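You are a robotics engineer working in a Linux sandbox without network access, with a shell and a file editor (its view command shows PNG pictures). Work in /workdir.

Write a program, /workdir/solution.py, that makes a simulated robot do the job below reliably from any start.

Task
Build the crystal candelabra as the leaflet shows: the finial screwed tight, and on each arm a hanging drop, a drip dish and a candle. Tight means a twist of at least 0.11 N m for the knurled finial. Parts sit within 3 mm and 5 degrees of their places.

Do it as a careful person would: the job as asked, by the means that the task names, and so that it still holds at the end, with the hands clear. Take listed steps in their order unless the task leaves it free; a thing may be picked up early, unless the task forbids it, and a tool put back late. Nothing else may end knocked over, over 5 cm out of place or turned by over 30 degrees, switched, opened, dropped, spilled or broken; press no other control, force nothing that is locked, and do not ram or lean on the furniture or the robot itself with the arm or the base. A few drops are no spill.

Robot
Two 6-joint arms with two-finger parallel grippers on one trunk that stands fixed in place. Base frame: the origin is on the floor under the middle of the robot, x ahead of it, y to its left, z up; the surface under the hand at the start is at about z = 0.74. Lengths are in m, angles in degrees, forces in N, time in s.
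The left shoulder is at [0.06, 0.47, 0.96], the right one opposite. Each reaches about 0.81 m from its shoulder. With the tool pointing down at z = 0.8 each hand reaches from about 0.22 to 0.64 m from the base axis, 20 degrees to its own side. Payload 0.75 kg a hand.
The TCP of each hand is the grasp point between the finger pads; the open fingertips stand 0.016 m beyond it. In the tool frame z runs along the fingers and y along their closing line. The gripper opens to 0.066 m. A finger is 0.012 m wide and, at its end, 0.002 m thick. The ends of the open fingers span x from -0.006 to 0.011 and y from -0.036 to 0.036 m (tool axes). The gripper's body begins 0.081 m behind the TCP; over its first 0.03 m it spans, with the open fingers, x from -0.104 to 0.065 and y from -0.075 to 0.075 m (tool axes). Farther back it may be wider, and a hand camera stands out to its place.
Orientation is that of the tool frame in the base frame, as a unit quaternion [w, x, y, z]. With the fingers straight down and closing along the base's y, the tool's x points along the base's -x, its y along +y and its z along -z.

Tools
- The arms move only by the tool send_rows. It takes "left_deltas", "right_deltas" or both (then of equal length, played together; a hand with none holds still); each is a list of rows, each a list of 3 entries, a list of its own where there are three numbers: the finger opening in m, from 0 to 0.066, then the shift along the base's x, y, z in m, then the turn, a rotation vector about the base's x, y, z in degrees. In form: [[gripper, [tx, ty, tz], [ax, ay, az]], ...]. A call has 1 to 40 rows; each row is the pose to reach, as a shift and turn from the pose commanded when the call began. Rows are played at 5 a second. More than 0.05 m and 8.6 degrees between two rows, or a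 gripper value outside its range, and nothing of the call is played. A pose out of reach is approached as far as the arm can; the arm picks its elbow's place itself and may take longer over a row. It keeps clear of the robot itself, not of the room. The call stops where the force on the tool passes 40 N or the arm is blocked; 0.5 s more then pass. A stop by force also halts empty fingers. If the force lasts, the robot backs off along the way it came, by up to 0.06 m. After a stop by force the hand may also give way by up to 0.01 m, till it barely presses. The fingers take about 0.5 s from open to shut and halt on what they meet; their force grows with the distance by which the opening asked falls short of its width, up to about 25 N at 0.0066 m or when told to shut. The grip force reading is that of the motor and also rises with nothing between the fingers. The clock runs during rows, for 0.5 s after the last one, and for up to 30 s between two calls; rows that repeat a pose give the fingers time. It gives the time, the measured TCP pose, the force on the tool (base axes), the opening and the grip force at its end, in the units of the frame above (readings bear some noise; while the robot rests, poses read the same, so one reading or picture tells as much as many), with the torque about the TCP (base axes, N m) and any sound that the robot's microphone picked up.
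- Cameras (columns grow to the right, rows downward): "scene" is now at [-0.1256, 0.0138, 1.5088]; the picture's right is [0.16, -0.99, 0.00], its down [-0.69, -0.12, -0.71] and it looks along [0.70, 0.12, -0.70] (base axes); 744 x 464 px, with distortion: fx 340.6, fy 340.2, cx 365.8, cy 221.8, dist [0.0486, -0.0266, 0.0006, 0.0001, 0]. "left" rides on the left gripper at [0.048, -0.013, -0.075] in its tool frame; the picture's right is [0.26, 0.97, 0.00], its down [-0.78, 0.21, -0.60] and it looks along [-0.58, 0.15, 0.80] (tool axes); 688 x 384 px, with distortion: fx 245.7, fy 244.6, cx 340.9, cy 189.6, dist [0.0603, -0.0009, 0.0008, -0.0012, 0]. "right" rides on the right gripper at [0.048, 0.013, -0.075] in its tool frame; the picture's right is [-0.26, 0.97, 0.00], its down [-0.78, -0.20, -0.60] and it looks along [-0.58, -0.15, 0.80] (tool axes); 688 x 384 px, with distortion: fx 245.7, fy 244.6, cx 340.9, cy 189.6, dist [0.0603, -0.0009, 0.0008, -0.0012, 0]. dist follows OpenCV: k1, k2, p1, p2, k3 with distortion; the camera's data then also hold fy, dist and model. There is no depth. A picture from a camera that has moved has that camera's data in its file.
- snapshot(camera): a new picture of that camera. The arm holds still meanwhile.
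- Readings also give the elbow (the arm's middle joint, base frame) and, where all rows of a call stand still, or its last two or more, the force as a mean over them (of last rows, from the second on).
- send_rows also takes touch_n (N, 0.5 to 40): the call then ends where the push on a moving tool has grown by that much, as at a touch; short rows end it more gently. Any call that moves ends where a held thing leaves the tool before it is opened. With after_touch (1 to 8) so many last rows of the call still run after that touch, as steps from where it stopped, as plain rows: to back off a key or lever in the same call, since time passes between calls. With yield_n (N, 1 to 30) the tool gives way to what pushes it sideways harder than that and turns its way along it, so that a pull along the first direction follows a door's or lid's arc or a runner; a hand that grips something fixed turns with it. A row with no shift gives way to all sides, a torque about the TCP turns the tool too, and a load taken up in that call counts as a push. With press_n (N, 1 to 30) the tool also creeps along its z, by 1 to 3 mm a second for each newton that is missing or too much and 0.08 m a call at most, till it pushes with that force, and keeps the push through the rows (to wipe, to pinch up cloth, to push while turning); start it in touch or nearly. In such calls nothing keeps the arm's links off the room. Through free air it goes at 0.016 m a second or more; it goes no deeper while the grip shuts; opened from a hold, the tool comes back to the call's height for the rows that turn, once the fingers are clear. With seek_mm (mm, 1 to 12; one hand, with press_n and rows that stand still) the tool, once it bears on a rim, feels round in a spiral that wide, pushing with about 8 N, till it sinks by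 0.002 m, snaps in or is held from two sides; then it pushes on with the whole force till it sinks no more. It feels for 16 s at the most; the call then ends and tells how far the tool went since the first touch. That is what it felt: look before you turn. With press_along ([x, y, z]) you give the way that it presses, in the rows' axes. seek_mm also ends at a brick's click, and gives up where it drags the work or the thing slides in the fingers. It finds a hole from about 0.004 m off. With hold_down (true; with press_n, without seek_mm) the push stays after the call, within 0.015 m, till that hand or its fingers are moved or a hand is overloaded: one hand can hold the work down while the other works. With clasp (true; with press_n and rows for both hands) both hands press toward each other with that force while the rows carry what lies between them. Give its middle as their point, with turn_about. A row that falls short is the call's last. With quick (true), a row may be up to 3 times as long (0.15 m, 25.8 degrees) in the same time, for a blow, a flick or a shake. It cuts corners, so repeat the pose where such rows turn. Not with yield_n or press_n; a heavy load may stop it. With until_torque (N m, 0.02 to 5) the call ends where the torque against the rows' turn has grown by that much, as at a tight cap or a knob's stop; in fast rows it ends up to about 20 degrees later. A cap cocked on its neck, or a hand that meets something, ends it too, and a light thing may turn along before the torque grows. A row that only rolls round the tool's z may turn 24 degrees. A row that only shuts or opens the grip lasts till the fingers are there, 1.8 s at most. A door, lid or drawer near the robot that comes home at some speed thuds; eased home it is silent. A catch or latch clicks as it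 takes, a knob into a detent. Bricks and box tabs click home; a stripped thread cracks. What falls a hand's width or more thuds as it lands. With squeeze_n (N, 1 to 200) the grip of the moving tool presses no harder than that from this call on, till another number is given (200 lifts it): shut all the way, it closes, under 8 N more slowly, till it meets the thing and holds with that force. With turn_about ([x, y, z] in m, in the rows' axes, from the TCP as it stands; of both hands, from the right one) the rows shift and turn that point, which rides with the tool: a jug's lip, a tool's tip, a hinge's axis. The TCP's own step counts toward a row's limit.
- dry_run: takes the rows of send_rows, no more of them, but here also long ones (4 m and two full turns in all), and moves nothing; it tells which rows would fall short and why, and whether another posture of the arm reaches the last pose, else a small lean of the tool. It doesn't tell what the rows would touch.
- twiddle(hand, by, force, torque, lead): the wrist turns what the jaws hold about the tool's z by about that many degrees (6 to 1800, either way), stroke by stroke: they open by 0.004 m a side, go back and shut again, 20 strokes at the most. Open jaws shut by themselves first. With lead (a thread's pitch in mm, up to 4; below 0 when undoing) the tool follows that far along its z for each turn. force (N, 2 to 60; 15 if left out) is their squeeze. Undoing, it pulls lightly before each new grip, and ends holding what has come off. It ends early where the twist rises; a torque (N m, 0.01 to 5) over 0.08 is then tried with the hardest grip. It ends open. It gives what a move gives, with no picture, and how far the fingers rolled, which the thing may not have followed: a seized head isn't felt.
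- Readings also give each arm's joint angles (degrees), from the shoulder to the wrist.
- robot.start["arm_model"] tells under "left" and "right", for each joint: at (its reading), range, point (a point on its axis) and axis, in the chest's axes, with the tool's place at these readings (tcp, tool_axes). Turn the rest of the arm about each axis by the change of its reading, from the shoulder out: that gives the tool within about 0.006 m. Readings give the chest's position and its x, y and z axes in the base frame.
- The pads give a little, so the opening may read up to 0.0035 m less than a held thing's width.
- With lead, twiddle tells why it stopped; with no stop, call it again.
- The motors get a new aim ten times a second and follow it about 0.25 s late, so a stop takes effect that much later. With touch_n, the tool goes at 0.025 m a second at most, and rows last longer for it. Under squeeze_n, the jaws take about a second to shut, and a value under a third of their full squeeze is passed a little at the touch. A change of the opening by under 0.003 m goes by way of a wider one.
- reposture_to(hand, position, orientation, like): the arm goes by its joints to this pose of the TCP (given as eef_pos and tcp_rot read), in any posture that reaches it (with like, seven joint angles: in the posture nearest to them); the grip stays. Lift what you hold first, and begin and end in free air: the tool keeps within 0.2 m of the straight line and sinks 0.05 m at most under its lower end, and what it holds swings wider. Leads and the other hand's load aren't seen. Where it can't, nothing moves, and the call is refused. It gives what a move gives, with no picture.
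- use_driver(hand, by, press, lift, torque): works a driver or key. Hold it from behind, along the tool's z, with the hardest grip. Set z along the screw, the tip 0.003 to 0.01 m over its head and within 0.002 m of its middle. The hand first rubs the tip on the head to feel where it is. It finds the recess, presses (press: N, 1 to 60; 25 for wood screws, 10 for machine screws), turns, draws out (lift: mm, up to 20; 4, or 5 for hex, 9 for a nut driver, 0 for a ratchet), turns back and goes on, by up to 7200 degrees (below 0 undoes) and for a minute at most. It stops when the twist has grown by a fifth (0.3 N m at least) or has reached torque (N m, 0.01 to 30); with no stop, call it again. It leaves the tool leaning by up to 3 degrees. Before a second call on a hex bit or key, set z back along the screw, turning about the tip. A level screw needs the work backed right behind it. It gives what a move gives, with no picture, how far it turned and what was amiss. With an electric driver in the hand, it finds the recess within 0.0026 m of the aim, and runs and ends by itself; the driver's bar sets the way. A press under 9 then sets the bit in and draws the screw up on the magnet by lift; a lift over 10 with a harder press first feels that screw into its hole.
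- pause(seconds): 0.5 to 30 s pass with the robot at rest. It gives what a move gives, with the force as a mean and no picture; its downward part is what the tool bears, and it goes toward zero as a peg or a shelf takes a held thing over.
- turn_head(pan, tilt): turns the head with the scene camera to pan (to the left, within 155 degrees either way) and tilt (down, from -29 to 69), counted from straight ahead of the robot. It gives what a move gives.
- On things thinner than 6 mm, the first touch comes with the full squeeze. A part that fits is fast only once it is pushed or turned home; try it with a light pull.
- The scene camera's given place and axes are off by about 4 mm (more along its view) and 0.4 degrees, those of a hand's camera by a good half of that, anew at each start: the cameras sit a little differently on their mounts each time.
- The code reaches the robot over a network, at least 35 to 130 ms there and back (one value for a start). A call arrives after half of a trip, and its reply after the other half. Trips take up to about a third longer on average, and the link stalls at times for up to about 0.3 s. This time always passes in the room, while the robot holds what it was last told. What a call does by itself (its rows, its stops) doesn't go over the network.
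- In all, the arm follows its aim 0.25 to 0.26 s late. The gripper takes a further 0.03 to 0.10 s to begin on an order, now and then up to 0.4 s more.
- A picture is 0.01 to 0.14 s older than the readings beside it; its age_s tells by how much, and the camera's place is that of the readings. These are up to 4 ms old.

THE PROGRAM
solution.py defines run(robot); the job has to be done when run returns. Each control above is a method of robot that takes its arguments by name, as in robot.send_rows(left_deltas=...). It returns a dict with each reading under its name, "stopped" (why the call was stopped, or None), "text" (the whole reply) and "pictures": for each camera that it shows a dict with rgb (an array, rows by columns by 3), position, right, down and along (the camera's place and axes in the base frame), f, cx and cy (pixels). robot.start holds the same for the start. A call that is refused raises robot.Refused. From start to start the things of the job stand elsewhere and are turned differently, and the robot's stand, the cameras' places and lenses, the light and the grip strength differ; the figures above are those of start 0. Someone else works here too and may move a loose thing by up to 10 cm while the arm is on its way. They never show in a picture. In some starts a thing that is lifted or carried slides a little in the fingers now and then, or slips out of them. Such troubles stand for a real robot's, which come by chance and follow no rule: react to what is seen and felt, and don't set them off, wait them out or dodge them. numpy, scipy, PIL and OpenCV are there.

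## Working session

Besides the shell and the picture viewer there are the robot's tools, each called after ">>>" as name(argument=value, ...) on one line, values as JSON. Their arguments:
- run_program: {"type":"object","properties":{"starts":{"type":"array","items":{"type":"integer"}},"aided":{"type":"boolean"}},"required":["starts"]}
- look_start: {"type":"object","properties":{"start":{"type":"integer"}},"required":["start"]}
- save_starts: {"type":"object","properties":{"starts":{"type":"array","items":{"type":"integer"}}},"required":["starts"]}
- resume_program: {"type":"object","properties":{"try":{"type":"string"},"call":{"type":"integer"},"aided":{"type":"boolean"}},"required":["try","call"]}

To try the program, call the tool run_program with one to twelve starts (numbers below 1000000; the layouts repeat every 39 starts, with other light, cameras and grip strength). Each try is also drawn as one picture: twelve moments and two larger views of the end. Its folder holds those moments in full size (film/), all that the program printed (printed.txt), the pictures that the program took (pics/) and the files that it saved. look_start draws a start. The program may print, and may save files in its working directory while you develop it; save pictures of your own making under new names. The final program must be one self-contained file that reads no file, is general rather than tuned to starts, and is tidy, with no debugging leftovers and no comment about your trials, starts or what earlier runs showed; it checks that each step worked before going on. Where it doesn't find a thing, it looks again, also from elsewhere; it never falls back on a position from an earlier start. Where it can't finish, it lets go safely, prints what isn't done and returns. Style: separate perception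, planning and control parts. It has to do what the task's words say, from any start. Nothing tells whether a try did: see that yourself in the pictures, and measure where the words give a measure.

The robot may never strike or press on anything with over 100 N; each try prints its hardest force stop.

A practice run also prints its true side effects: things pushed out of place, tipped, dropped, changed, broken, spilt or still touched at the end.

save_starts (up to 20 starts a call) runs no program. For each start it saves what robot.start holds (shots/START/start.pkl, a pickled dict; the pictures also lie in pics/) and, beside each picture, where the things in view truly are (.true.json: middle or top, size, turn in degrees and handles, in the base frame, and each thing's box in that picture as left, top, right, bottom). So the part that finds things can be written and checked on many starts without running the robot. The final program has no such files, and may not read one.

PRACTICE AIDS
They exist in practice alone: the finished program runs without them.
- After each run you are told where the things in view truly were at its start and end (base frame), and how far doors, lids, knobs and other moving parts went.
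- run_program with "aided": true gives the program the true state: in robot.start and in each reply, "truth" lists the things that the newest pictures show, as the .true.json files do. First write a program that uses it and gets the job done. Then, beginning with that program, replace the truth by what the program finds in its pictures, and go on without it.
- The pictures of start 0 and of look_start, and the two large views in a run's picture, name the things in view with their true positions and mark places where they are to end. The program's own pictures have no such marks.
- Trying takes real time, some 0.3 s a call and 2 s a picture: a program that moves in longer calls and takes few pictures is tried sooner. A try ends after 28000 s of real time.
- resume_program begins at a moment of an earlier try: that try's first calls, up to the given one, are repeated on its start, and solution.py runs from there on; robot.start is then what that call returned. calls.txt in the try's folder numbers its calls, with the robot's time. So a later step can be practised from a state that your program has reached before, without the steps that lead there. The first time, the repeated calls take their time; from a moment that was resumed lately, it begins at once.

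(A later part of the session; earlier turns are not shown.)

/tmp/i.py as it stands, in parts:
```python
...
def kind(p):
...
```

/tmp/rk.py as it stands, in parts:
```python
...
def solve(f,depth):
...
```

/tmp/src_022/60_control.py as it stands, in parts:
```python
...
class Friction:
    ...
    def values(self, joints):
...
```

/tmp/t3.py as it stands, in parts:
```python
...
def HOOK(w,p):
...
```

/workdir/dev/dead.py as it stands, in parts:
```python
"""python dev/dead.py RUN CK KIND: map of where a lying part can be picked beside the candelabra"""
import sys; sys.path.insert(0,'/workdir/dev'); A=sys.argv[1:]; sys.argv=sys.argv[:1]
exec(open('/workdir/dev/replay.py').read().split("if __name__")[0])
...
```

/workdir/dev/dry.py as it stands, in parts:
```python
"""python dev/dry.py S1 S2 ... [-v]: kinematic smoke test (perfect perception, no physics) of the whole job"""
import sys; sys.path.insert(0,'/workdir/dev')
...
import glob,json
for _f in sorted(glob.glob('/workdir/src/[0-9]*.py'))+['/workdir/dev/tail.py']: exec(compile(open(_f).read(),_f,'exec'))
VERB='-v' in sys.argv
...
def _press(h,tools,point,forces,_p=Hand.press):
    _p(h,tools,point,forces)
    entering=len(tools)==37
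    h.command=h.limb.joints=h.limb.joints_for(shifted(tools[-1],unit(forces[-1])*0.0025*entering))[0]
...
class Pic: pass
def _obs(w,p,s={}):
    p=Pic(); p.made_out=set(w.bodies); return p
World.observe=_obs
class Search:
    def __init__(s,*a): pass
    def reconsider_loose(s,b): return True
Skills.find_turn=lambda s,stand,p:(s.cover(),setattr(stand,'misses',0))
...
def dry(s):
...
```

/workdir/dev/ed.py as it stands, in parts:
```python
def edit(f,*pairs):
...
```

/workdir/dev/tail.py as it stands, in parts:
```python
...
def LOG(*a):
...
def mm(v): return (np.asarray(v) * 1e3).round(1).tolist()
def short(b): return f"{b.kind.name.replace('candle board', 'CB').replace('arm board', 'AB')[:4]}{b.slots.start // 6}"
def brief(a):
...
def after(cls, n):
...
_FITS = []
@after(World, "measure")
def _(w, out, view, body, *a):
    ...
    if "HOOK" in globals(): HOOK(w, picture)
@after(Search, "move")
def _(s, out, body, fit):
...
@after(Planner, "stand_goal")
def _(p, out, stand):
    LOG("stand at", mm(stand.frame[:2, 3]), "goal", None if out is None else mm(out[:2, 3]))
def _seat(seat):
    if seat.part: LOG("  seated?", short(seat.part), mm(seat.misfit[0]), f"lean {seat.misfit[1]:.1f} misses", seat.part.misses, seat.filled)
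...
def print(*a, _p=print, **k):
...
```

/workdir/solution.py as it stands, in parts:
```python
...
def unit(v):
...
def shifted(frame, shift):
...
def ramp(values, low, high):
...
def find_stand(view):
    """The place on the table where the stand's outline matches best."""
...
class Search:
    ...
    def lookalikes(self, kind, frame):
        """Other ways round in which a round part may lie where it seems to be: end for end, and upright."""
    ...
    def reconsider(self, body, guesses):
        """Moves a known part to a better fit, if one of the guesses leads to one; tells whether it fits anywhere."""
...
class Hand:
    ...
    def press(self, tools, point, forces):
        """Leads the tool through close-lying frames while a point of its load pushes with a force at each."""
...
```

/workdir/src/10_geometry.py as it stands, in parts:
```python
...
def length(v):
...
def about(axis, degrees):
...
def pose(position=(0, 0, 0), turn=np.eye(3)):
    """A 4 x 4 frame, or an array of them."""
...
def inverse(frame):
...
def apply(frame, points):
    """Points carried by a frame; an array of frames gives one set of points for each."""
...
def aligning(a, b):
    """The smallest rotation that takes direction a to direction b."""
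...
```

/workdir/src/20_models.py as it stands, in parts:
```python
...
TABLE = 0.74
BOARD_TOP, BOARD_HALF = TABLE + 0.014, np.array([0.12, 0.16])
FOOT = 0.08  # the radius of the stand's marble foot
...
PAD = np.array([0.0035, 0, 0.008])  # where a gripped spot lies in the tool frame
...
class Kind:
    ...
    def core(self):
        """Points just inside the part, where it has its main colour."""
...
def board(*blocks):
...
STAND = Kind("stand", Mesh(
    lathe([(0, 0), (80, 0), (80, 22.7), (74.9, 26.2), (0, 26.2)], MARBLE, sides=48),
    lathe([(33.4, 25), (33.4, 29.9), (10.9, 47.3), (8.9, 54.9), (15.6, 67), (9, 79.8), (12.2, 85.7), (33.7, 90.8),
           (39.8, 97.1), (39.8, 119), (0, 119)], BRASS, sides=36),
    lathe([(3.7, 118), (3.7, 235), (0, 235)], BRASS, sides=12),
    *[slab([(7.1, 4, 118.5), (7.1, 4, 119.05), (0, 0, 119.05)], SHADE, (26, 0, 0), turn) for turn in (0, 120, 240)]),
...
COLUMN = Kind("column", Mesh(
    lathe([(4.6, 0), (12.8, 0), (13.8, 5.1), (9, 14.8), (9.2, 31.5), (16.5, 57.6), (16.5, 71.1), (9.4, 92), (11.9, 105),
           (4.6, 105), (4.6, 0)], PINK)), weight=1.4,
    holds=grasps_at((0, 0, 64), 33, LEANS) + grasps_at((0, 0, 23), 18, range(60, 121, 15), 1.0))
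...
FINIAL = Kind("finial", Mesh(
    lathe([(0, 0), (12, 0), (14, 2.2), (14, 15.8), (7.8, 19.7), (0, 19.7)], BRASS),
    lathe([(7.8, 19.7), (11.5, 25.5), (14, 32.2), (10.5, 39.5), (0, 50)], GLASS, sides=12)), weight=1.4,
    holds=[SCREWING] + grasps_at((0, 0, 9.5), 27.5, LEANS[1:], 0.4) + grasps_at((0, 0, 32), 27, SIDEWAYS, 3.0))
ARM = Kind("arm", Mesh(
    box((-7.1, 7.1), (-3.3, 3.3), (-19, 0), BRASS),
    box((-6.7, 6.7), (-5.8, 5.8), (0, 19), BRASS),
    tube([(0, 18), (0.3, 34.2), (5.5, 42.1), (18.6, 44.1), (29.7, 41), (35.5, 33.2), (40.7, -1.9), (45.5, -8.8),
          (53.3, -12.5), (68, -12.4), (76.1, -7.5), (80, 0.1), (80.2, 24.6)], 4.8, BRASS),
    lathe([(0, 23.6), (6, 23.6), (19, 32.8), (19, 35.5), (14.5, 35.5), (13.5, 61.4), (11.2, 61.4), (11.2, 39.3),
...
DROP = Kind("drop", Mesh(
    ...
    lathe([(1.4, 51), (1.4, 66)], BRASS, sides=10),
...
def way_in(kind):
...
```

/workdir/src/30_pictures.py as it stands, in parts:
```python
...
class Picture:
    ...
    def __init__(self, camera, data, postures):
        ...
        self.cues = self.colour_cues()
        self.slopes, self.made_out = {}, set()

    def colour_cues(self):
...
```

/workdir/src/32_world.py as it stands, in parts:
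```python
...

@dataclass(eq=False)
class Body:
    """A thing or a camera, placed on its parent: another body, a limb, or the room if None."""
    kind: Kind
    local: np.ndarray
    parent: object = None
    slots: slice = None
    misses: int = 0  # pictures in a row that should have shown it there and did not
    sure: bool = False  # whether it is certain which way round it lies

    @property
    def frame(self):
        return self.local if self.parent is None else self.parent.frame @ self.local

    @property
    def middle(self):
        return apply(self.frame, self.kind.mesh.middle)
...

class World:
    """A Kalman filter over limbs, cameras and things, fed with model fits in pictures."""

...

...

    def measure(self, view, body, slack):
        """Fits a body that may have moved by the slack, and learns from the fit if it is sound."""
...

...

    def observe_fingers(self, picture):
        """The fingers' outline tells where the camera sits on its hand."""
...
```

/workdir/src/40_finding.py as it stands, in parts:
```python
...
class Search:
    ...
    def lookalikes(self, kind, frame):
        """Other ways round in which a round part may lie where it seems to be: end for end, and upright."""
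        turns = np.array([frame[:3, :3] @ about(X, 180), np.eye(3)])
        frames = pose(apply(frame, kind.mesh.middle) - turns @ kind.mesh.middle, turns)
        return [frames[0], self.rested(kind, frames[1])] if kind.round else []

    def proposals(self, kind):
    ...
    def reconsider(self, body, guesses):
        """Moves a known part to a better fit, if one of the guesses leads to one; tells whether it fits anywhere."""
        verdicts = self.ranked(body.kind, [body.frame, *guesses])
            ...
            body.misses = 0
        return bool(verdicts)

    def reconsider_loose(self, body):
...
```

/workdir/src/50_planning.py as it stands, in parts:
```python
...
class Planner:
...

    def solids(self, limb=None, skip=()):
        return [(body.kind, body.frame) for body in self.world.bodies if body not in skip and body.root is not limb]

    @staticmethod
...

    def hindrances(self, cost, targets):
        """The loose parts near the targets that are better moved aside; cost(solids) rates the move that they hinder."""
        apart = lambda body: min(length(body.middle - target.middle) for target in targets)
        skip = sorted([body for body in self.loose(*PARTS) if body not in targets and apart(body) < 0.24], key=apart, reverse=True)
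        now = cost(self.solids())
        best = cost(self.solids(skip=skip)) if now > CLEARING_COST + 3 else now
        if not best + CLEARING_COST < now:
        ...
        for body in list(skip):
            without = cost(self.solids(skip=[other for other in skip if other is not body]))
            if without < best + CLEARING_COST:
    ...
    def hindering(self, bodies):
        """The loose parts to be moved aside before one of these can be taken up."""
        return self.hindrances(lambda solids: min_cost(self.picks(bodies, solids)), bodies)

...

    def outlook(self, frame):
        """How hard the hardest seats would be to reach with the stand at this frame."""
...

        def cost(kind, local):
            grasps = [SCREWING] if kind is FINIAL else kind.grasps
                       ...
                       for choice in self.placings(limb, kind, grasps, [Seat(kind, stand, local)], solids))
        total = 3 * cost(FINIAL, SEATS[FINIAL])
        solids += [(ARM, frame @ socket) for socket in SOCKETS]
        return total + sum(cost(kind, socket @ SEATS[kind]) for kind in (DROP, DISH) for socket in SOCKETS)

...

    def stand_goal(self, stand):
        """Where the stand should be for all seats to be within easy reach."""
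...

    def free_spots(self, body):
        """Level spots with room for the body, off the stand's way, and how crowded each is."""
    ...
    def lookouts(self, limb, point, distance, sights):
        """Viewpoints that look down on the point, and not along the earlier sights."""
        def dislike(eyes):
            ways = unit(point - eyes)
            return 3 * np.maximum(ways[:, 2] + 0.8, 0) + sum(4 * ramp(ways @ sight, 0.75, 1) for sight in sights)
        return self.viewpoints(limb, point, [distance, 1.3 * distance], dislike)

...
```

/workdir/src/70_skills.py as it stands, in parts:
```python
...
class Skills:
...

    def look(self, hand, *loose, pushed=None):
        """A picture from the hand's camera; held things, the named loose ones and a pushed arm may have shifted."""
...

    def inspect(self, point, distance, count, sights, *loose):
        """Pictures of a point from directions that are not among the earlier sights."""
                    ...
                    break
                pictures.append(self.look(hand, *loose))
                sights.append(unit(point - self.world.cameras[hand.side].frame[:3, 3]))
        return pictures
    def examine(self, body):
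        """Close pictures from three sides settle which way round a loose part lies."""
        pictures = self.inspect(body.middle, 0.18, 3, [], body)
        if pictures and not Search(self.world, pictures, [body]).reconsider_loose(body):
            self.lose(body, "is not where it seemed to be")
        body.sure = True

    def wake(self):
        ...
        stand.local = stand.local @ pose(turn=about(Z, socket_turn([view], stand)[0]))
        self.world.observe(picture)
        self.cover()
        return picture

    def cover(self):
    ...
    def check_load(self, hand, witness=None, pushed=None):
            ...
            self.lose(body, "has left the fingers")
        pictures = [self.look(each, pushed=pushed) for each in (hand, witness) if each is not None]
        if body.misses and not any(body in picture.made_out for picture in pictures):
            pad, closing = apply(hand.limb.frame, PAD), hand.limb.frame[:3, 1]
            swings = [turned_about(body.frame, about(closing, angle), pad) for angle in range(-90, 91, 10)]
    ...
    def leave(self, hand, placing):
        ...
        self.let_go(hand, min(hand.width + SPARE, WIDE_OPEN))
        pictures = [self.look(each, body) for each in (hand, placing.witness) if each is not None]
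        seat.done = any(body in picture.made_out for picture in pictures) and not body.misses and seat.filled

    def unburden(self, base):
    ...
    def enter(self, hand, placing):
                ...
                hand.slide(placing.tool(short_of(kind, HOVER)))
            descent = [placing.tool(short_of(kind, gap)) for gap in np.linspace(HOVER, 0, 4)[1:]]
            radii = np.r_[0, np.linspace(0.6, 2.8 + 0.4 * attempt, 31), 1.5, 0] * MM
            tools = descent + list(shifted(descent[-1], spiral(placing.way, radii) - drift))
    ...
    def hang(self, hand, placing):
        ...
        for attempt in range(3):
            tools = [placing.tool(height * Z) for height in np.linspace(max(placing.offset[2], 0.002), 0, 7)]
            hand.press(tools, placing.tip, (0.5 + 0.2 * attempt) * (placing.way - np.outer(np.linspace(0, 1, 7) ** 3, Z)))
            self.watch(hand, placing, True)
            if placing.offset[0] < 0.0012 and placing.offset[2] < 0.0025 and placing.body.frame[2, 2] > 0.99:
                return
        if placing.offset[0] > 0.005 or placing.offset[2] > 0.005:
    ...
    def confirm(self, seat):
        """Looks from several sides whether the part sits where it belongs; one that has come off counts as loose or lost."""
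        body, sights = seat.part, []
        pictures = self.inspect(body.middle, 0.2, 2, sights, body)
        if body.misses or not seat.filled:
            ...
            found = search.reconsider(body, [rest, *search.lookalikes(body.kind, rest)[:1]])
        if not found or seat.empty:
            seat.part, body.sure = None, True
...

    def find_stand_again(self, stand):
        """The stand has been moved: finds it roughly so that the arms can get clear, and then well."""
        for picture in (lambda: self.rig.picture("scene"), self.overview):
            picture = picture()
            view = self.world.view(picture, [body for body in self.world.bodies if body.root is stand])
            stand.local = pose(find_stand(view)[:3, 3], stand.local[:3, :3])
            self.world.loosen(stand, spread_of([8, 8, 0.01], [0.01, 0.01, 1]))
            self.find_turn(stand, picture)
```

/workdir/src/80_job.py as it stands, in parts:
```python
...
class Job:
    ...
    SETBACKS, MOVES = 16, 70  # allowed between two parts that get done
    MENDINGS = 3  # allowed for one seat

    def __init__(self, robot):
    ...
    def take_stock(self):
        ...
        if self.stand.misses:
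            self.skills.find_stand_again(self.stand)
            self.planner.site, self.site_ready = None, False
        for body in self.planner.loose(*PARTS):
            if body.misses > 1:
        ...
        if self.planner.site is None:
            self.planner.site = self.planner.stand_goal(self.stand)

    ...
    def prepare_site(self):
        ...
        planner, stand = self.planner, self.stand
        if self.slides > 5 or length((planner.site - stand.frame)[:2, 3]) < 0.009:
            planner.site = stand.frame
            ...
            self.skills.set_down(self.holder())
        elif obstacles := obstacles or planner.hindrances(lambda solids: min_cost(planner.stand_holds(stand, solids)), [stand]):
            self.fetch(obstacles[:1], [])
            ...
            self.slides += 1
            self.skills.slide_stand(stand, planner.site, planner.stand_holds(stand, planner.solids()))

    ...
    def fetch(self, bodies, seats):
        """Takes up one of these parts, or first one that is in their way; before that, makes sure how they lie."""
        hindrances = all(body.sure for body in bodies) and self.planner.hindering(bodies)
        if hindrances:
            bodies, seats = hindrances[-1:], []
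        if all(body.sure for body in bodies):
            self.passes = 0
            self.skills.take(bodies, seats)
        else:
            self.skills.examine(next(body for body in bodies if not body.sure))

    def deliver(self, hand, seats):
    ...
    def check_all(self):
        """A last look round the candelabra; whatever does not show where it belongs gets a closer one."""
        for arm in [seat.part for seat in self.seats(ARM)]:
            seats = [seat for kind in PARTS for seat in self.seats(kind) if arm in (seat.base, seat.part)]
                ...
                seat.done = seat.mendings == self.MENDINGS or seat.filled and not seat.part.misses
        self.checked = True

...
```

```bash
cd /workdir && cat > /tmp/e1.py <<'EOF'
import sys; sys.path.insert(0,'/workdir/dev')
from ed import edit
edit('src/30_pictures.py',
("        self.slopes, self.made_out = {}, set()\n", "        self.slopes, self.made_out, self.missed = {}, set(), set()  # the sets hold things that it should show\n"))
edit('src/32_world.py',
(("    def measure(self, view, body, slack):", "    def observe_fingers"),
'''    def sighting(self, view, body, slack):
        """Fits a body that may have moved by the slack."""
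        camera, radius = self.cameras[view.picture.camera], body.kind.mesh.radius
        view.frame, view.to_camera = camera.frame, inverse(camera.frame)
        sight = body.middle - view.frame[:3, 3]
        floor = turned_spread(spread_of(length(sight) * np.array([0.8, 0.8, 1.5 + 0.25 / radius]), 0.012 / radius),
                              aligning(Z, sight))
        rows = self.relative_motion(body, camera, body.middle)
        fit = fit_model(body.kind, body.frame, rows @ self.covariance @ rows.T + 4 * floor + slack, [view], body)
        return fit and Sighting(view, fit, rows, floor)

    def surprise(self, sightings):
        """The squared size of the fits' steps, taken together, in units of what was to be expected."""
        rows, step = np.concatenate([each.rows for each in sightings]), np.concatenate([each.fit.step for each in sightings])
        information = block_diag(*[each.fit.information for each in sightings])
        spread = rows @ self.covariance @ rows.T + 4 * block_diag(*[each.floor for each in sightings])
        return step @ information @ np.linalg.solve(np.eye(len(step)) + spread @ information, step)

    def measure(self, views, body, slack):
        """Fits a body in views of one moment, and learns from the sound fits; of two that disagree, from the better one."""
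        sightings = [each for each in (self.sighting(view, body, slack) for view in views) if each]
        sound = [each for each in sightings if each.fit.sound]
        if any(self.surprise([each]) > 12 for each in sound):
            self.loosen(body, slack)
        if len(sound) > 1 and self.surprise(sound) > 20 + max(self.surprise([each]) for each in sound):
            sound = [max(sound, key=lambda each: (each.fit.support - 0.4) * each.fit.points ** 0.3)]
        if sound:
            self.fuse(np.concatenate([each.rows for each in sound]), block_diag(*[each.fit.information for each in sound]),
                      np.concatenate([each.fit.pull for each in sound]),
                      block_diag(*[each.floor + np.diag((0.1 * each.fit.step) ** 2) for each in sound]))
            for view in views:
                view.screens[body] = view.facets(body.kind.mesh, body.frame)
        return sightings

    def observe(self, pictures, slacks={}):
        """Learns from fresh pictures of one moment: from the things that show most first, and from those with a slack last."""
        views, shown = {}, Counter()
        for view in map(self.view, pictures):
            for body in self.bodies:
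                near = view.picture.camera == "scene" or length(body.middle - view.frame[:3, 3]) - body.kind.mesh.radius < 0.36
                if near and body in view.screens:
                    views.setdefault(body, []).append(view)
                    shown[body] += len(view.outline(body.kind.mesh, body.frame, body, 1))
        steady = []
        for body in sorted(views, key=lambda body: (body in slacks, -shown[body])):
            sightings = self.measure(views[body], body, slacks.get(body, np.zeros((6, 6))))
            if body in slacks and not any(each.fit.sound for each in sightings):
                sightings = self.measure(views[body], body, 12 * slacks[body])
            for each in sightings:
                if each.fit.sound or each.fit.points > 25:
                    (each.view.picture.made_out if each.fit.sound else each.view.picture.missed).add(body)
            body.misses += sum(each.fit.amiss for each in sightings)
            if any(each.fit.sound for each in sightings):
                steady += [body] if body in slacks or isinstance(body.root, Limb) else [body, body.root]
        for body in steady:
            body.misses = 0
        return pictures

'''),
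('''class World:
''','''@dataclass
class Sighting:
    view: View
    fit: Fit
    rows: np.ndarray  # how the estimate's errors move the body before the camera
    floor: np.ndarray  # the spread that even a perfect fit leaves


def evident(body, pictures):
    """Whether the pictures clearly show the body where it is believed to be."""
    shown = sum(body in picture.made_out for picture in pictures)
    return shown > max(1, 2 * sum(body in picture.missed for picture in pictures))


class World:
'''))
edit('src/40_finding.py',
('''        turns = np.array([frame[:3, :3] @ about(X, 180), np.eye(3)])
        frames = pose(apply(frame, kind.mesh.middle) - turns @ kind.mesh.middle, turns)
        return [frames[0], self.rested(kind, frames[1])] if kind.round else []
''','''        turns, middle = np.array([frame[:3, :3] @ about(X, 180), np.eye(3)]), kind.core.mean(0)
        frames = pose(apply(frame, middle) - turns @ middle, turns)
        return [frames[0], self.rested(kind, frames[1])] if kind.round else []
'''),
('''        """Moves a known part to a better fit, if one of the guesses leads to one; tells whether it fits anywhere."""''',
 '''        """Moves a known part to a better fit, if one of the guesses leads to one; returns the merit, 0 if it fits nowhere."""'''),
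('''        return bool(verdicts)
''','''        return verdicts[0].merit if verdicts else 0
'''))
EOF
python /tmp/e1.py; cat src/00_head.py; for s in 6 14 19 61 39 68 25 9; do echo == $s; awk '/> leave/{n=NR} {a[NR]=$0} END{for(i=n;i<=NR;i++) if (a[i] ~ /look/) print a[i]}' runs/023_start$s/log.txt | sed -e 's/([^)]*)//g' | cut -c1-260 | tail -7; done
```

```text
"""Builds the crystal candelabra with two arms, three cameras and 3-D models of the parts.

The file has four parts: shared geometry, perception, planning and control, and ends with the job itself.
Lengths are in metres and angles in degrees, except in the part drawings, which are in millimetres.
"""
import itertools
from contextlib import suppress
from dataclasses import dataclass, field, replace
from functools import cache, cached_property

import cv2
import numpy as np
from scipy import ndimage
from scipy.linalg import block_diag
from scipy.sparse.csgraph import dijkstra
from scipy.spatial.transform import Rotation

cv2.setNumThreads(1)
== 6
[736]   look right AB9:63 arm19:80 arm18:76 dish21:63 cand16:70 stan10:77 arm11:92 dish25:96 CB8:67 colu20:98 fini24:81 drop13:74 cand17:80 dish22:98 drop12:77 cand15:65
[741]   look left CB8:91 stan10:100 arm11:86 dish22:77 cand17:88
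[743]   look left CB8:96 AB9:87 fini24:95 dish25:52 stan10:93 colu20:90 cand15:98 arm11:83 dish22:66 cand17:98 drop14:100
[745]   look left AB9:99 stan10:96 dish21:69 dish25:63 arm19:86 cand15:98
[747]   look left AB9:96 stan10:98 arm18:74 colu20:94 arm19:89 dish25:65 cand15:99
[749]   look left CB8:88 AB9:98 stan10:87 arm19:96 arm11:80 cand15:100 colu20:98 fini24:85 cand17:53 dish25:67 dish22:91 arm18:81 dish21:67 cand16:79 drop12:96
[752]   look left stan10:90 CB8:81 arm19:100 colu20:100 arm18:93 dish21:67 cand16:95
== 14
[725]   look right arm11:74 arm19:99 !dish23:45/c100/s0/n67 stan10:91 arm12:82 dish25:92 cand17:64 colu20:97 CB8:87 drop13:96 dish22:91 fini24:98 cand18:100 cand16:96
[730]   look left AB9:95 stan10:92 fini24:90 colu20:97 arm19:80 dish25:82 arm12:89 dish22:72 cand16:73
[732]   look left AB9:76 stan10:100 dish22:58 arm12:78 cand16:85
[734]   look left stan10:89 fini24:91 colu20:91 arm12:79 dish22:77 arm11:87 dish23:62 cand18:95
[736]   look left stan10:91 AB9:83 arm11:88 dish23:68 cand18:97 drop14:100
[739]   look right CB8:97 stan10:95 colu20:99 arm11:87 arm12:95 fini24:75 arm19:87 dish25:68 cand17:93
[741]   look right CB8:98 stan10:95 arm11:87 arm12:96 dish23:65 colu20:100 dish25:64 arm19:91 cand17:100
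== 19
[707]   look left arm11:89 CB8:73 dish21:72 drop14:88 cand19:84
[710]   look right CB8:85 stan10:100 dish22:64 arm12:86 cand17:84
[712]   look right CB8:100 arm11:84 stan10:85 dish21:62 arm13:75 colu20:99 dish23:75 cand19:99 fini24:96 arm12:80 dish22:55 cand17:99
[715]   look left stan10:65 arm11:88 AB9:83 dish21:68 CB8:71 arm13:78 dish23:58 cand18:95
[718]   look left arm11:84 AB9:58 stan10:76 dish21:61 CB8:76 arm12:80 cand19:97 cand17:63 dish22:88 colu20:100 arm13:73 dish23:63 cand18:85 drop16:100
[721]   look right arm12:96 CB8:99 stan10:81 dish22:59 drop15:76 arm13:75 colu20:100 arm11:86 dish21:57 cand19:98 drop14:100
[723]   look right CB8:95 stan10:79 arm13:78 arm12:83 dish22:88 cand17:66 dish23:76 drop16:82 fini24:92 colu20:97 arm11:76 dish21:65 cand19:91 !drop14:58/c100/s2/n38 !drop14:57/c100/s0/n30
== 61
[748]   look right arm12:85 AB9:75 dish21:59 drop15:95 cand16:88
[752]   look left AB9:84 CB8:81 fini24:96 stan10:88 dish23:72 cand18:92 colu20:100 arm11:88 dish22:65 cand17:80 drop13:86
[755]   look left AB9:100 arm12:88 stan10:74 arm19:84 cand18:100 dish21:73 fini24:100 dish23:90 colu20:100 drop15:94 cand16:92 arm11:81 dish22:70 cand17:97 !drop13:56/c91/s4/n32
[757]   look left AB9:99 stan10:75 arm12:94 dish21:73 cand16:97 drop15:91
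[759]   look left AB9:92 stan10:81 arm11:87 dish22:86 colu20:100 fini24:88 cand17:66 arm19:87 arm12:84 dish21:64 cand16:94
[761]   look left CB8:95 stan10:89 arm12:93 dish21:59 AB9:50 colu20:92 cand17:95 fini24:89 arm19:92 dish23:76 cand18:92 drop14:100
[763]   look left arm12:90 stan10:93 dish21:76 cand16:63 arm11:92 colu20:95 fini24:100 cand17:100 dish22:79 drop15:77 arm19:82 dish23:69 cand18:97 drop14:69
== 39
[716]   look left AB9:87 arm11:85 stan10:82 CB8:64 dish21:75 arm19:80 dish23:61 arm18:90 cand15:97 drop14:67
[719]   look right stan10:84 dish22:47 CB8:100 arm19:86 AB9:67 colu20:100 arm11:75 dish21:51 cand17:98
[722]   look right AB9:79 CB8:78 stan10:79 arm18:75 arm19:90 !fini25:86/c25/s2/n36 cand15:90 colu20:95 dish23:88 cand16:88 dish22:94 arm11:78 dish21:62 cand17:95 !drop13:42/c97/s2/n36
[724]   look right CB8:84 stan10:100 fini25:100 arm19:85 dish22:76 cand16:51 drop12:100
[726]   look right CB8:96 arm11:84 stan10:86 cand17:97 dish21:72 colu20:98 arm19:70 dish22:56 cand16:96 !drop12:50/c84/s0/n32
[729]   look left dish23:54 arm18:78 AB9:55 stan10:60 drop14:56 cand15:79
[731]   look left arm11:90 AB9:100 dish23:54 arm18:83 stan10:85 dish21:68 arm19:80 cand17:99 colu20:89 dish22:80 drop14:81 fini25:100 cand15:85
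== 68
[956]   look left arm27:88 stan10:80 CB8:81 AB9:69 dish28:62 cand16:100 arm25:86 cand18:99 drop15:72 dish21:78 colu20:100 arm11:82 dish23:68 cand17:88
[958]   look left AB9:99 stan10:62 arm27:85 dish28:77 cand18:98 drop15:86
[960]   look left AB9:96 stan10:100 dish28:59 arm27:88 cand18:99
[962]   look left CB8:89 stan10:80 AB9:55 arm27:65 arm11:79 colu20:85 dish23:87 cand17:84 fini26:81 drop15:73 dish28:100 arm25:81 dish21:71 cand16:82 drop13:88
[964]   look left CB8:83 stan10:100 dish21:61 arm25:83 cand16:94
[966]   look left CB8:98 dish21:54 arm25:86 drop13:71 cand16:84
[968]   look left CB8:94 arm25:78 dish21:51 stan10:88 arm11:79 dish23:76 drop13:100 colu20:90 cand16:99
== 25
[1328]   look left CB8:98 AB9:88 stan10:89 arm11:81 dish21:60 arm26:87 dish23:60 cand17:99 colu20:95 drop14:54 fini25:100 arm27:78 dish28:76 cand18:83 drop15:95
[1330]   look left AB9:97 arm11:90 dish21:70 stan10:91 colu20:88 drop14:100 arm26:86 dish23:65 cand19:97 drop16:83
[1333]   look left arm11:86 AB9:96 stan10:77 dish21:77 arm27:75 cand18:90 drop14:92 colu20:96 dish28:97 cand17:81 fini25:83 arm26:90 dish23:66 cand19:89 !drop16:74/c100/s0/n27
[1335]   look left CB8:95 stan10:84 arm26:95 dish23:65 colu20:96 arm11:96 dish21:69 cand17:85
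[1337]   look left AB9:91 CB8:91 stan10:95 arm26:91 arm27:90 cand19:91 fini25:100 colu20:100 cand18:60 dish23:77 dish28:93 arm11:75 dish21:67 cand17:78 !drop14:79/c93/s1/n28 !drop14:81/c92/s0/n26
[1339]   look left CB8:99 AB9:88 dish28:61 dish23:52 arm27:74 stan10:94 fini25:78 arm26:82 cand19:100 colu20:78 drop15:80 cand18:80
[1341]   look left CB8:93 arm27:85 arm26:87 stan10:80 dish23:51 dish28:64 AB9:81 cand17:99 drop15:89 colu20:95 cand19:100 dish21:74 cand18:95
== 9
[1007]   look right AB9:68 arm19:77 CB8:91 stan10:92 cand15:93 dish23:77 arm11:75 dish21:77 cand16:93 arm18:100 fini24:93 colu20:100 drop12:67
[1008]   look left arm19:87 dish23:75 cand15:86 drop12:81
```

```bash
cd /workdir && grep -n -E "look|confirm|seated|reconsider" runs/023_start9/log.txt | awk -F'[][]' '$2>=960' | sed -e 's/([^)]*)//g' | python -c "
import sys,re
for l in sys.stdin:
    w=l.split(); print(*[x for i,x in enumerate(w) if i<3 or 'look' not in l or 'drop' in x])" | cut -c1-200 | tail -40; echo; grep -c "confirm" runs/023_start*/log.txt; python dev/moves.py 023_start9 drop | tail
```

```text
1092:[966] look left !drop13:17/c63/s0/n30 drop14:67
1094:[968] look left
1095:[970] look left !drop13:49/c85/s10/n39 !drop13:45/c100/s3/n38
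1097:[972] look left drop12:94
1098:[974] look left drop13:81 drop12:68
1099:[974] seated? colu20 [0.3, 0.5, -0.9] lean 0.1 misses 0 True
1100:[974] seated? fini24 [0.2, -0.2, -1.2] lean 0.8 misses 0 True
1101:[974] seated? arm11 [0.4, -0.2, 0.0] lean 0.2 misses 0 True
1102:[974] seated? arm18 [0.2, -0.1, 0.2] lean 0.3 misses 0 True
1103:[974] seated? arm19 [0.5, 0.0, 0.1] lean 0.3 misses 0 True
1104:[974] seated? drop14 [-0.6, 0.1, -1.3] lean 0.7 misses 0 True
1105:[974] seated? drop13 [0.1, -0.7, -1.1] lean 0.4 misses 0 True
1106:[974] seated? drop12 [3.8, -1.7, -0.2] lean 2.2 misses 0 False
1107:[974] seated? dish21 [-0.3, -0.7, -0.4] lean 1.3 misses 1 True
1108:[974] seated? dish22 [-0.8, -0.3, -0.0] lean 2.3 misses 0 True
1109:[974] seated? dish23 [-0.4, -0.5, -0.2] lean 0.9 misses 0 True
1110:[974] seated? cand16 [0.7, 0.4, -1.5] lean 0.2 misses 0 True
1111:[974] seated? cand17 [-0.7, -0.5, -1.4] lean 0.2 misses 0 True
1112:[974] seated? cand15 [-0.2, 0.1, -2.1] lean 0.1 misses 0 True
1114:[974] > confirm drop13 cpu234
1116:[976] look left !drop13:43/c80/s9/n44 !drop13:39/c100/s3/n44
1117:[978] look left !drop13:48/c82/s5/n33 !drop13:70/c100/s3/n40
1118:[978] seated? drop13 [0.1, -0.7, -1.1] lean 0.4 misses 0 True
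1120:[978] > confirm drop12 cpu236
1122:[980] look left drop12:97
1123:[982] look left drop12:75
1125:[984] look left drop12:85
1126:[986] look left drop12:93
1127:[986] seated? drop12 [3.7, -0.5, -1.4] lean 1.3 misses 0 False
1130:[989] look right drop12:70
1132:[991] look right drop14:77 drop12:79
1136:[996] look right !drop12:86/c93/s1/n44 !drop12:88/c98/s0/n41
1137:[997] look left
1141:[999] look right drop12:68
1142:[1000] look left
1146:[1002] look right drop12:68
1147:[1003] look left
1152:[1007] look right drop12:67
1153:[1008] look left drop12:81
1154:[1008] seated? drop12 [0.2, -0.1, -0.4] lean 1.1 misses 0 True

runs/023_start14/log.txt:2
runs/023_start19/log.txt:4
runs/023_start25/log.txt:2
runs/023_start3/log.txt:2
runs/023_start39/log.txt:3
runs/023_start51/log.txt:2
runs/023_start56/log.txt:1
runs/023_start59/log.txt:1
runs/023_start6/log.txt:1
runs/023_start61/log.txt:2
runs/023_start68/log.txt:3
runs/023_start9/log.txt:3
0 start crystal drop [0.325, -0.166, 0.794] 1
0 start crystal drop [0.326, -0.246, 0.794] 1
0 start crystal drop [0.326, -0.326, 0.794] 1
430 send_rows crystal drop [0.287, 0.017, 0.847] 2
682 send_rows crystal drop [0.356, 0.266, 0.847] 2
689 send_rows crystal drop [0.284, 0.014, 0.847] 3
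689 send_rows crystal drop [0.311, 0.339, 0.763] 90
720 send_rows crystal drop [0.538, 0.083, 0.846] 2
```

```bash
cd /workdir && cat > /tmp/e2.py <<'EOF'
import sys; sys.path.insert(0,'/workdir/dev')
from ed import edit
edit('src/00_head.py',("import itertools\n","import itertools\nfrom collections import Counter\n"))
edit('src/32_world.py',
('''                if each.fit.sound or each.fit.points > 25:
''','''                if each.fit.sound or each.fit.points > 25 and each.fit.support < 0.65:
'''))
edit('src/70_skills.py',
(("    def look(self, hand, *loose, pushed=None):","    def inspect("),
'''    def look(self, hand, *loose, witness=None, pushed=None):
        """Pictures from the hand's camera and the witness's; held things, the named ones and a pushed arm may have shifted."""
        slacks = {body: LOOSE for body in loose}
        if pushed is not None and pushed.kind is ARM:
            slacks[pushed] = self.world.play(pushed, pushed.frame, ROCKING)
        slacks.update({body: self.world.play(body, body.parent.frame @ pose(PAD), SLIP) for body in self.world.bodies
                       if isinstance(body.parent, Limb)})
        return self.world.observe([self.rig.picture(each.side) for each in (hand, witness) if each is not None], slacks)

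    def glance(self):
        return self.world.observe([self.rig.picture("scene")])[0]

    def overview(self):
        self.park(*self.hands.values())
        return self.glance()

'''),
("                pictures.append(self.look(hand, *loose))\n","                pictures += self.look(hand, *loose)\n"),
('''        """Close pictures from three sides settle which way round a loose part lies."""
        pictures = self.inspect(body.middle, 0.18, 3, [], body)
        if pictures and not Search(self.world, pictures, [body]).reconsider_loose(body):
            self.lose(body, "is not where it seemed to be")
        body.sure = True
''','''        """Close pictures from several sides settle which way round a loose part lies."""
        pictures, sights = [], []
        for count in (3, 2):
            pictures += self.inspect(body.middle, 0.18, count, sights, body)
            merit = Search(self.world, pictures, [body]).reconsider_loose(body) if pictures else 1
            if not merit:
                self.lose(body, "is not where it seemed to be")
            if merit > 0.55:
                break
        body.sure = True
'''),
('''        self.world.observe(picture)
        self.cover()
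        return picture
''','''        self.world.observe([picture])
        self.cover()
        return picture
'''),
('''        pictures = [self.look(each, pushed=pushed) for each in (hand, witness) if each is not None]
        if body.misses and not any(body in picture.made_out for picture in pictures):
''','''        pictures = self.look(hand, witness=witness, pushed=pushed)
        if body.misses:
'''),
('''        pictures = [self.look(each, body) for each in (hand, placing.witness) if each is not None]
        seat.done = any(body in picture.made_out for picture in pictures) and not body.misses and seat.filled
''','''        seat.done = evident(body, self.look(hand, body, witness=placing.witness), 1) and seat.filled
'''),
('''            descent = [placing.tool(short_of(kind, gap)) for gap in np.linspace(HOVER, 0, 4)[1:]]
''','''            past = 0.0025 * (kind is DROP) + 0.0005 * attempt
            descent = [placing.tool(short_of(kind, gap)) for gap in np.linspace(HOVER, -past, 4)[1:]]
'''),
('''            tools = [placing.tool(height * Z) for height in np.linspace(max(placing.offset[2], 0.002), 0, 7)]
            hand.press(tools, placing.tip, (0.5 + 0.2 * attempt) * (placing.way - np.outer(np.linspace(0, 1, 7) ** 3, Z)))
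            self.watch(hand, placing, True)
            if placing.offset[0] < 0.0012 and placing.offset[2] < 0.0025 and placing.body.frame[2, 2] > 0.99:
''','''            past = 0.001 * (1 + attempt) * way_in(DROP)
            tools = [placing.tool(past + height * Z) for height in np.linspace(max(placing.offset[2], 0.002), 0, 7)]
            with suppress(Setback):
                hand.press(tools, placing.tip, (0.5 + 0.2 * attempt) * (placing.way - np.outer(np.linspace(0, 1, 7) ** 3, Z)))
            self.watch(hand, placing, True)
            if placing.offset[0] < 0.0012 and placing.offset[2] < 0.0025 and placing.body.frame[2, 2] > 0.94:
'''),
(('''        body, sights = seat.part, []
''','''        if not found or seat.empty:'''),
'''        body, pictures, sights = seat.part, [], []
        for distance in (0.19, 0.17, 0.15):
            pictures += self.inspect(body.middle, distance, 2, sights, body)
            found = evident(body, pictures, 2) or not pictures
            if found and (seat.filled or len(pictures) > 3):
                break
        if not found:
            rest, search = seat.base.frame @ seat.rest, Search(self.world, pictures, [body])
            found = search.reconsider(body, [rest, *search.lookalikes(body.kind, rest)[:1]]) > 0.48
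'''),
('''        self.world.observe(picture)
        self.cover()

    def find_stand_again''','''        self.world.observe([picture])
        self.cover()

    def find_stand_again'''),
(('''    def find_stand_again''',None),
'''    def find_stand_again(self, stand):
        """If the stand is not in its place, finds it roughly so that the arms can get clear, and then well."""
        picture = self.glance()
        for last in (False, True) if stand.misses else ():
            picture, before = self.overview() if last else picture, stand.local
            view = self.world.view(picture, [body for body in self.world.bodies if body.root is stand])
            stand.local, stand.misses = pose(find_stand(view)[:3, 3], stand.local[:3, :3]), 1
            self.world.loosen(stand, spread_of([8, 8, 0.01], [0.01, 0.01, 1]))
            self.find_turn(stand, picture)
            if stand.misses:
                stand.local = before
'''))
edit('src/32_world.py',
('''def evident(body, pictures):
    """Whether the pictures clearly show the body where it is believed to be."""
    shown = sum(body in picture.made_out for picture in pictures)
    return shown > max(1, 2 * sum(body in picture.missed for picture in pictures))
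''','''def evident(body, pictures, least):
    """Whether at least so many pictures show the body where it is believed to be, and few speak against it."""
    shown = sum(body in picture.made_out for picture in pictures)
    return shown >= least and shown > 2 * sum(body in picture.missed for picture in pictures)
'''))
edit('src/50_planning.py',
('''    def hindrances(self, cost, targets):
        """The loose parts near the targets that are better moved aside; cost(solids) rates the move that they hinder."""''',
'''    def hindrances(self, cost, targets):
        """The loose parts near the targets that are better moved aside; cost(skip) rates the move without some of them."""'''),
('''        now = cost(self.solids())
        best = cost(self.solids(skip=skip)) if now''','''        now = cost([])
        best = cost(skip) if now'''),
("without = cost(self.solids(skip=[other for other in skip if other is not body]))","without = cost([other for other in skip if other is not body])"),
("lambda solids: min_cost(self.picks(bodies, solids)), bodies)","lambda skip: min_cost(self.picks(bodies, self.solids(skip=skip))), bodies)"),
(('''    def outlook(self, frame):''','''        def cost(kind, local):'''),
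'''    def outlook(self, frame, kinds):
        """How hard the hardest seats for these kinds of parts would be to reach with the stand at this frame."""
        stand = Body(STAND, frame)
        solids = [(body.kind, body.frame) for body in self.loose(ARM_BOARD, CANDLE_BOARD, CANDLE)]
        solids += [(STAND, frame), (COLUMN, frame @ SEATS[COLUMN])]
        if self.gaps(apply(frame @ np.array(SOCKETS), ARM.shell), 0, solids[:-2]).min() < 0.02:
            return np.inf

'''),
('''        total = 3 * cost(FINIAL, SEATS[FINIAL])
''','''        total = 3 * cost(FINIAL, SEATS[FINIAL]) if FINIAL in kinds else 0
'''),
("for kind in (DROP, DISH) for socket in SOCKETS)","for kind in {DISH} | {DROP} & set(kinds) for socket in SOCKETS)"),
(('''    def stand_goal(self, stand):''','''    def free_spots('''),
'''    def mounted(self, stand, shift):
        """The solids of the parts on the stand, once it has been shifted."""
        return [(body.kind, shifted(body.frame, shift)) for body in self.world.all(*PARTS) if body.root is stand]

    def possible_shifts(self, stand, shifts):
        """Those shifts of the stand that keep it between the boards and off the table's edge, and the effort of each."""
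        boards = self.world.all(ARM_BOARD, CANDLE_BOARD)
        drops = apply(stand.frame @ np.array(SOCKETS) @ SEATS[DROP] @ pose(short_of(DROP, WAITING)), DROP.shell)
        front = max(FOOT + max(0.245, min(apply(board.frame, board.kind.mesh.vertices)[:, 0].min() for board in boards)),
                    PLATFORM_EDGE + 0.008 + stand.frame[0, 3] - drops[..., 0].min())
        tracks = stand.frame[:3, 3] + shifts[:, None] * np.linspace(0.25, 1, 7)[:, None]
        beside = np.min([np.linalg.norm(np.maximum(np.abs(apply(inverse(board.frame), tracks)[..., :2]) - BOARD_HALF, 0),
                                        axis=-1).min(1) for board in boards], axis=0) - FOOT
        effort = 5 * np.linalg.norm(shifts, axis=1) + 3 * shortfall(beside, 0.025) + 20 * np.maximum(0.36 - tracks[:, -1, 0], 0)
        possible = (beside > 0.008) & (tracks[:, -1, 0] > front)
        return shifts[possible], effort[possible]

    def sweeps(self, stand, shift):
        """Whether the parts on the stand would meet anything if it were shifted."""
        shells = [apply(frame, kind.shell) for share in (0.5, 1) for kind, frame in self.mounted(stand, share * shift)]
        return bool(shells) and self.gaps(np.concatenate(shells), 0, self.solids(stand)) < 0.012

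    def stand_goal(self, stand, kinds):
        """Where the stand should be for the seats of these kinds of parts to be within easy reach."""
        here = self.outlook(stand.frame, kinds)
        if here < 9:
            return stand.frame
        shifts, effort = self.possible_shifts(stand, np.array(list(itertools.product(
            np.arange(-0.27, 0.061, 0.01), np.arange(-0.15, 0.151, 0.015), [0]))))
        places = stand.frame[:3, 3] + shifts
        reach = np.min([np.linalg.norm((places - shoulder(side))[:, :2], axis=1) for side in SIDES], axis=0)
        options = [(here - 2.5, stand.frame)]
        for k in np.argsort(effort + 80 * np.maximum(reach - 0.535, 0) + 25 * np.maximum(places[:, 0] - 0.36, 0))[:40:4]:
            if not self.sweeps(stand, shifts[k]):
                goal = shifted(stand.frame, shifts[k])
                options.append((self.outlook(goal, kinds) + effort[k] + 2 * len(self.in_the_way(stand, goal)), goal))
        return min(options, key=lambda option: option[0])[1]

    def freeing_site(self, stand, bodies, kinds):
        """Where the stand should go so that one of these parts can be taken up; None if that is not needed or of no help."""
        now = min_cost(self.picks(bodies, self.solids()))
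        if now < RELAY_COST + 2:
            return None
        options = [(now, None)]
        ways = turns_about(2, np.arange(0, 360, 30)) @ X
        for shift, effort in zip(*self.possible_shifts(stand, np.concatenate([far * ways for far in (0.04, 0.07, 0.1)]))):
            goal = shifted(stand.frame, shift)
            if not self.sweeps(stand, shift) and not set(self.in_the_way(stand, goal)) & set(bodies):
                cost = max(min_cost(self.picks(bodies, self.solids(stand) + [(STAND, goal)] + self.mounted(stand, shift)))
                           for shift in (shift, shift - 0.012 * unit(shift)))
                if cost < RELAY_COST + 4:
                    options.append((cost + 3 * effort + min_cost(self.stand_holds(stand, goal)) / 2
                                    + min(self.outlook(goal, kinds), 16) / 4, goal))
        return min(options, key=lambda option: option[0])[1]

    def stand_holds(self, stand, goal, skip=()):
        """Ways to grip the stand's stem that last all the way to the goal, as (choice, stand), the cheapest first."""
        shift, options = goal[:3, 3] - stand.frame[:3, 3], []
        tools = gripping(STAND, stand.frame, STAND.grasps)
        ends = [[shifted(tools, way), backed(shifted(tools, way), STANDOFF)] for way in (0 * shift, shift)]
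        stages = ends[0] + ends[1] + [shifted(tools, shift / 2), shifted(tools, shift + 0.03 * unit(shift))]
        for limb in self.world.limbs.values():
            costs = np.max([self.rate(limb, STAND.grasps, stages, self.solids(stand, skip))] + [
                self.rate(limb, STAND.grasps, end, self.mounted(stand, way)) for end, way in zip(ends, (0 * shift, shift))], axis=0)
            for choice in self.cheapest(limb, STAND.grasps, costs, tools):
                if np.isfinite(choice.cost):
                    arm = limb.side, limb.joints_for(choice.tool)[0], PAD
                    lag = np.radians(strain(*arm, DRAG * unit(shift))) @ levers(*arm)
                    choice.cost += self.grudge(choice, stand) + (length(lag) / 0.04) ** 2
                    options.append((choice, stand))
        return sorted(options, key=lambda option: option[0].cost)

'''),
('''        """Viewpoints that look down on the point, and not along the earlier sights."""
        def dislike(eyes):
            ways = unit(point - eyes)
            return 3 * np.maximum(ways[:, 2] + 0.8, 0) + sum(4 * ramp(ways @ sight, 0.75, 1) for sight in sights)
''','''        """Viewpoints that look down on a low point or aslant at a high one, and not along the earlier sights."""
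        def dislike(eyes):
            ways = unit(point - eyes)
            slope = 3 * np.maximum(ways[:, 2] + 0.8, 0) if point[2] < TABLE + 0.085 else 5 * (ways[:, 2] + 0.45) ** 2
            return slope + sum(4 * ramp(ways @ sight, 0.75, 1) for sight in sights)
'''),
('''    def solids(self, limb=None, skip=()):
        return [(body.kind, body.frame) for body in self.world.bodies if body not in skip and body.root is not limb]
''','''    def solids(self, carrier=None, skip=()):
        """The things as (kind, frame), without those that move with the carrier, which is a limb or the stand."""
        return [(body.kind, body.frame) for body in self.world.bodies if body not in skip and body.root is not carrier]
'''))
edit('src/80_job.py',
('''    MENDINGS = 3  # allowed for one seat
''','''    MENDINGS, SLIDES = 3, 8  # allowed for one seat, and for the stand
'''),
('''            self.skills.find_stand_again(self.stand)
            self.planner.site, self.site_ready = None, False
''','''            before = self.stand.frame
            self.skills.find_stand_again(self.stand)
            if length((self.stand.frame - before)[:3, 3]) > 0.006:
                self.planner.site, self.site_ready = None, False
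'''),
("self.planner.stand_goal(self.stand)","self.planner.stand_goal(self.stand, self.undone())"),
("if self.slides > 5 or","if self.slides == self.SLIDES or"),
("planner.hindrances(lambda solids: min_cost(planner.stand_holds(stand, solids)), [stand]):","planner.hindrances(lambda skip: min_cost(planner.stand_holds(stand, planner.site, skip)), [stand]):"),
("planner.stand_holds(stand, planner.solids()))","planner.stand_holds(stand, planner.site))"),
('''        """Takes up one of these parts, or first one that is in their way; before that, makes sure how they lie."""
        hindrances = all(body.sure for body in bodies) and self.planner.hindering(bodies)
        if hindrances:
            bodies, seats = hindrances[-1:], []
        if all(body.sure for body in bodies):
            self.passes = 0
            self.skills.take(bodies, seats)
        else:
            self.skills.examine(next(body for body in bodies if not body.sure))
''','''        """Takes up one of these parts. Before that, makes sure how they lie, and clears other parts or the stand away."""
        hindrances = all(body.sure for body in bodies) and self.planner.hindering(bodies)
        if hindrances:
            bodies, seats = hindrances[-1:], []
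        if not all(body.sure for body in bodies):
            return self.skills.examine(next(body for body in bodies if not body.sure))
        site = self.planner.freeing_site(self.stand, bodies, self.undone()) if self.slides < self.SLIDES else None
        if site is not None:
            self.planner.site, self.site_ready = site, False
        else:
            self.passes = 0
            self.skills.take(bodies, seats)
'''),
(('''        for arm in [seat.part for seat in self.seats(ARM)]:''','''        self.checked = True'''),
'''        seats, pictures = [seat for kind in PARTS for seat in self.seats(kind)], []
        for arm in [seat.part for seat in self.seats(ARM)]:
            point = apply(arm.frame, (SEATS[DISH] + SEATS[DROP])[:3, 3] / 2)
            pictures += self.skills.inspect(point, 0.2, 2, [], *[seat.part for seat in seats if arm in (seat.base, seat.part)])
        for seat in seats:
            seat.done = evident(seat.part, pictures, 2) and (seat.filled or seat.mendings == self.MENDINGS)
'''))
edit('dev/tail.py',
(('''@after(World, "measure")''','''@after(Search, "move")'''),
'''@after(World, "sighting")
def _(w, out, view, body, *a):
    if not out: return
    fit, sound = out.fit, out.fit.sound
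    if sound or fit.points > 25:
        _FITS.append((view.picture, f"{'' if sound else '!'}{short(body)}:{fit.support*100:.0f}" + (f"/c{fit.colour*100:.0f}/s{fit.surprise:.0f}/n{fit.points}" if not sound else f"({length(fit.step[:3])*1e3:.1f},{np.degrees(length(fit.step[3:])):.0f})" if length(fit.step[:3]) > 0.001 or isinstance(body.parent, Limb) else "")))
@after(World, "surprise")
def _(w, out, ss):
    if len(ss) > 1 and out > 25: _FITS.append((ss[-1].view.picture, f"CLASH{out:.0f}"))
@after(World, "observe")
def _(w, out, pictures, *a):
    for picture in pictures:
        LOG("  look", picture.camera, *[t for p, t in _FITS if p is picture])
        if "HOOK" in globals(): HOOK(w, picture)
    _FITS.clear()
'''),
('''def _(p, out, stand):
    LOG("stand at"''','''def _(p, out, stand, *a):
    LOG("stand at"'''),
('''def _seat(seat):''','''@after(Planner, "freeing_site")
def _(p, out, stand, bodies, *a):
    if out is not None: LOG("FREEING", brief(bodies), mm(stand.frame[:2, 3]), "goal", mm(out[:2, 3]))
def _seat(seat):'''))
edit('dev/dry.py',
('''    p=Pic(); p.made_out=set(w.bodies); return p''','''    q=Pic(); q.made_out=set(w.bodies); q.missed=set(); return [q]*len(p)'''),
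("    def reconsider_loose(s,b): return True","    def reconsider_loose(s,b): return 1"),
("entering=len(tools)==37","entering=len(tools)==37 and abs(unit(forces[-1])[2])>0.5"))
EOF
python /tmp/e2.py && python dev/build.py && python -c "import ast;ast.parse(open('solution.py').read())" && sed -n '/def finished/,/^def /p;/def way_in/,/^def /p;/^WAYS_IN/,/^$/p;/^SEATS/,/^$/p' src/20_models.py | head -60
```

```text
2998 lines
SEATS = {COLUMN: pose((0, 0, 0.119)), FINIAL: pose((0, 0, 0.2316)), DROP: pose((0.1242, 0, -0.045)),
         DISH: pose((0.0802, 0, 0.0355)), CANDLE: pose((0.0802, 0, 0.0388))}
DROOP = pose(turn=about(Y, 2.2))  # how an arm comes to rest in its socket
# Offsets from the seat: where the part first meets its counterpart, and where its straight way in ends.
WAYS_IN = {kind: np.array(way) * MM for kind, way in {
WAYS_IN = {kind: np.array(way) * MM for kind, way in {
    COLUMN: [(0, 0, 116), (0, 0, 0)], FINIAL: [(0, 0, 3.4), (0, 0, 0)], ARM: [(0, 0, 19.8), (0, 0, 0)],
    COLUMN: [(0, 0, 116), (0, 0, 0)], FINIAL: [(0, 0, 3.4), (0, 0, 0)], ARM: [(0, 0, 19.8), (0, 0, 0)],
    DROP: [(15.4, 0, 6.3), (0, 0, 6.3)], DISH: [(0, 0, 25.9), (0, 0, 0)], CANDLE: [(0, 0, 22.6), (0, 0, 0)]}.items()}
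    DROP: [(15.4, 0, 6.3), (0, 0, 6.3)], DISH: [(0, 0, 25.9), (0, 0, 0)], CANDLE: [(0, 0, 22.6), (0, 0, 0)]}.items()}
WAITING = 0.012  # how far before its counterpart a part is held for a last look
WAITING = 0.012  # how far before its counterpart a part is held for a last look
THREAD, PITCH = 0.0076, 0.00125  # how far the finial goes down its thread from there, in all and per turn
THREAD, PITCH = 0.0076, 0.00125  # how far the finial goes down its thread from there, in all and per turn
TIPS = {kind: np.zeros(3) for kind in PARTS} | {ARM: -0.019 * Z, DROP: 0.058 * Z}  # what meets the counterpart first
TIPS = {kind: np.zeros(3) for kind in PARTS} | {ARM: -0.019 * Z, DROP: 0.058 * Z}  # what meets the counterpart first


def finished(stand):
    """The kinds and frames of all parts of the finished candelabra, with its stand at this frame."""
    arms = stand @ np.array(SOCKETS)
    return ([(STAND, stand), (COLUMN, stand @ SEATS[COLUMN]), (FINIAL, stand @ SEATS[FINIAL])] + [(ARM, arm) for arm in arms]
            + [(kind, arm @ SEATS[kind]) for kind in (DROP, DISH, CANDLE) for arm in arms])


def way_in(kind):
def way_in(kind):
    first, last = WAYS_IN[kind]
    return unit(last - first)


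def short_of(kind, distance):
```

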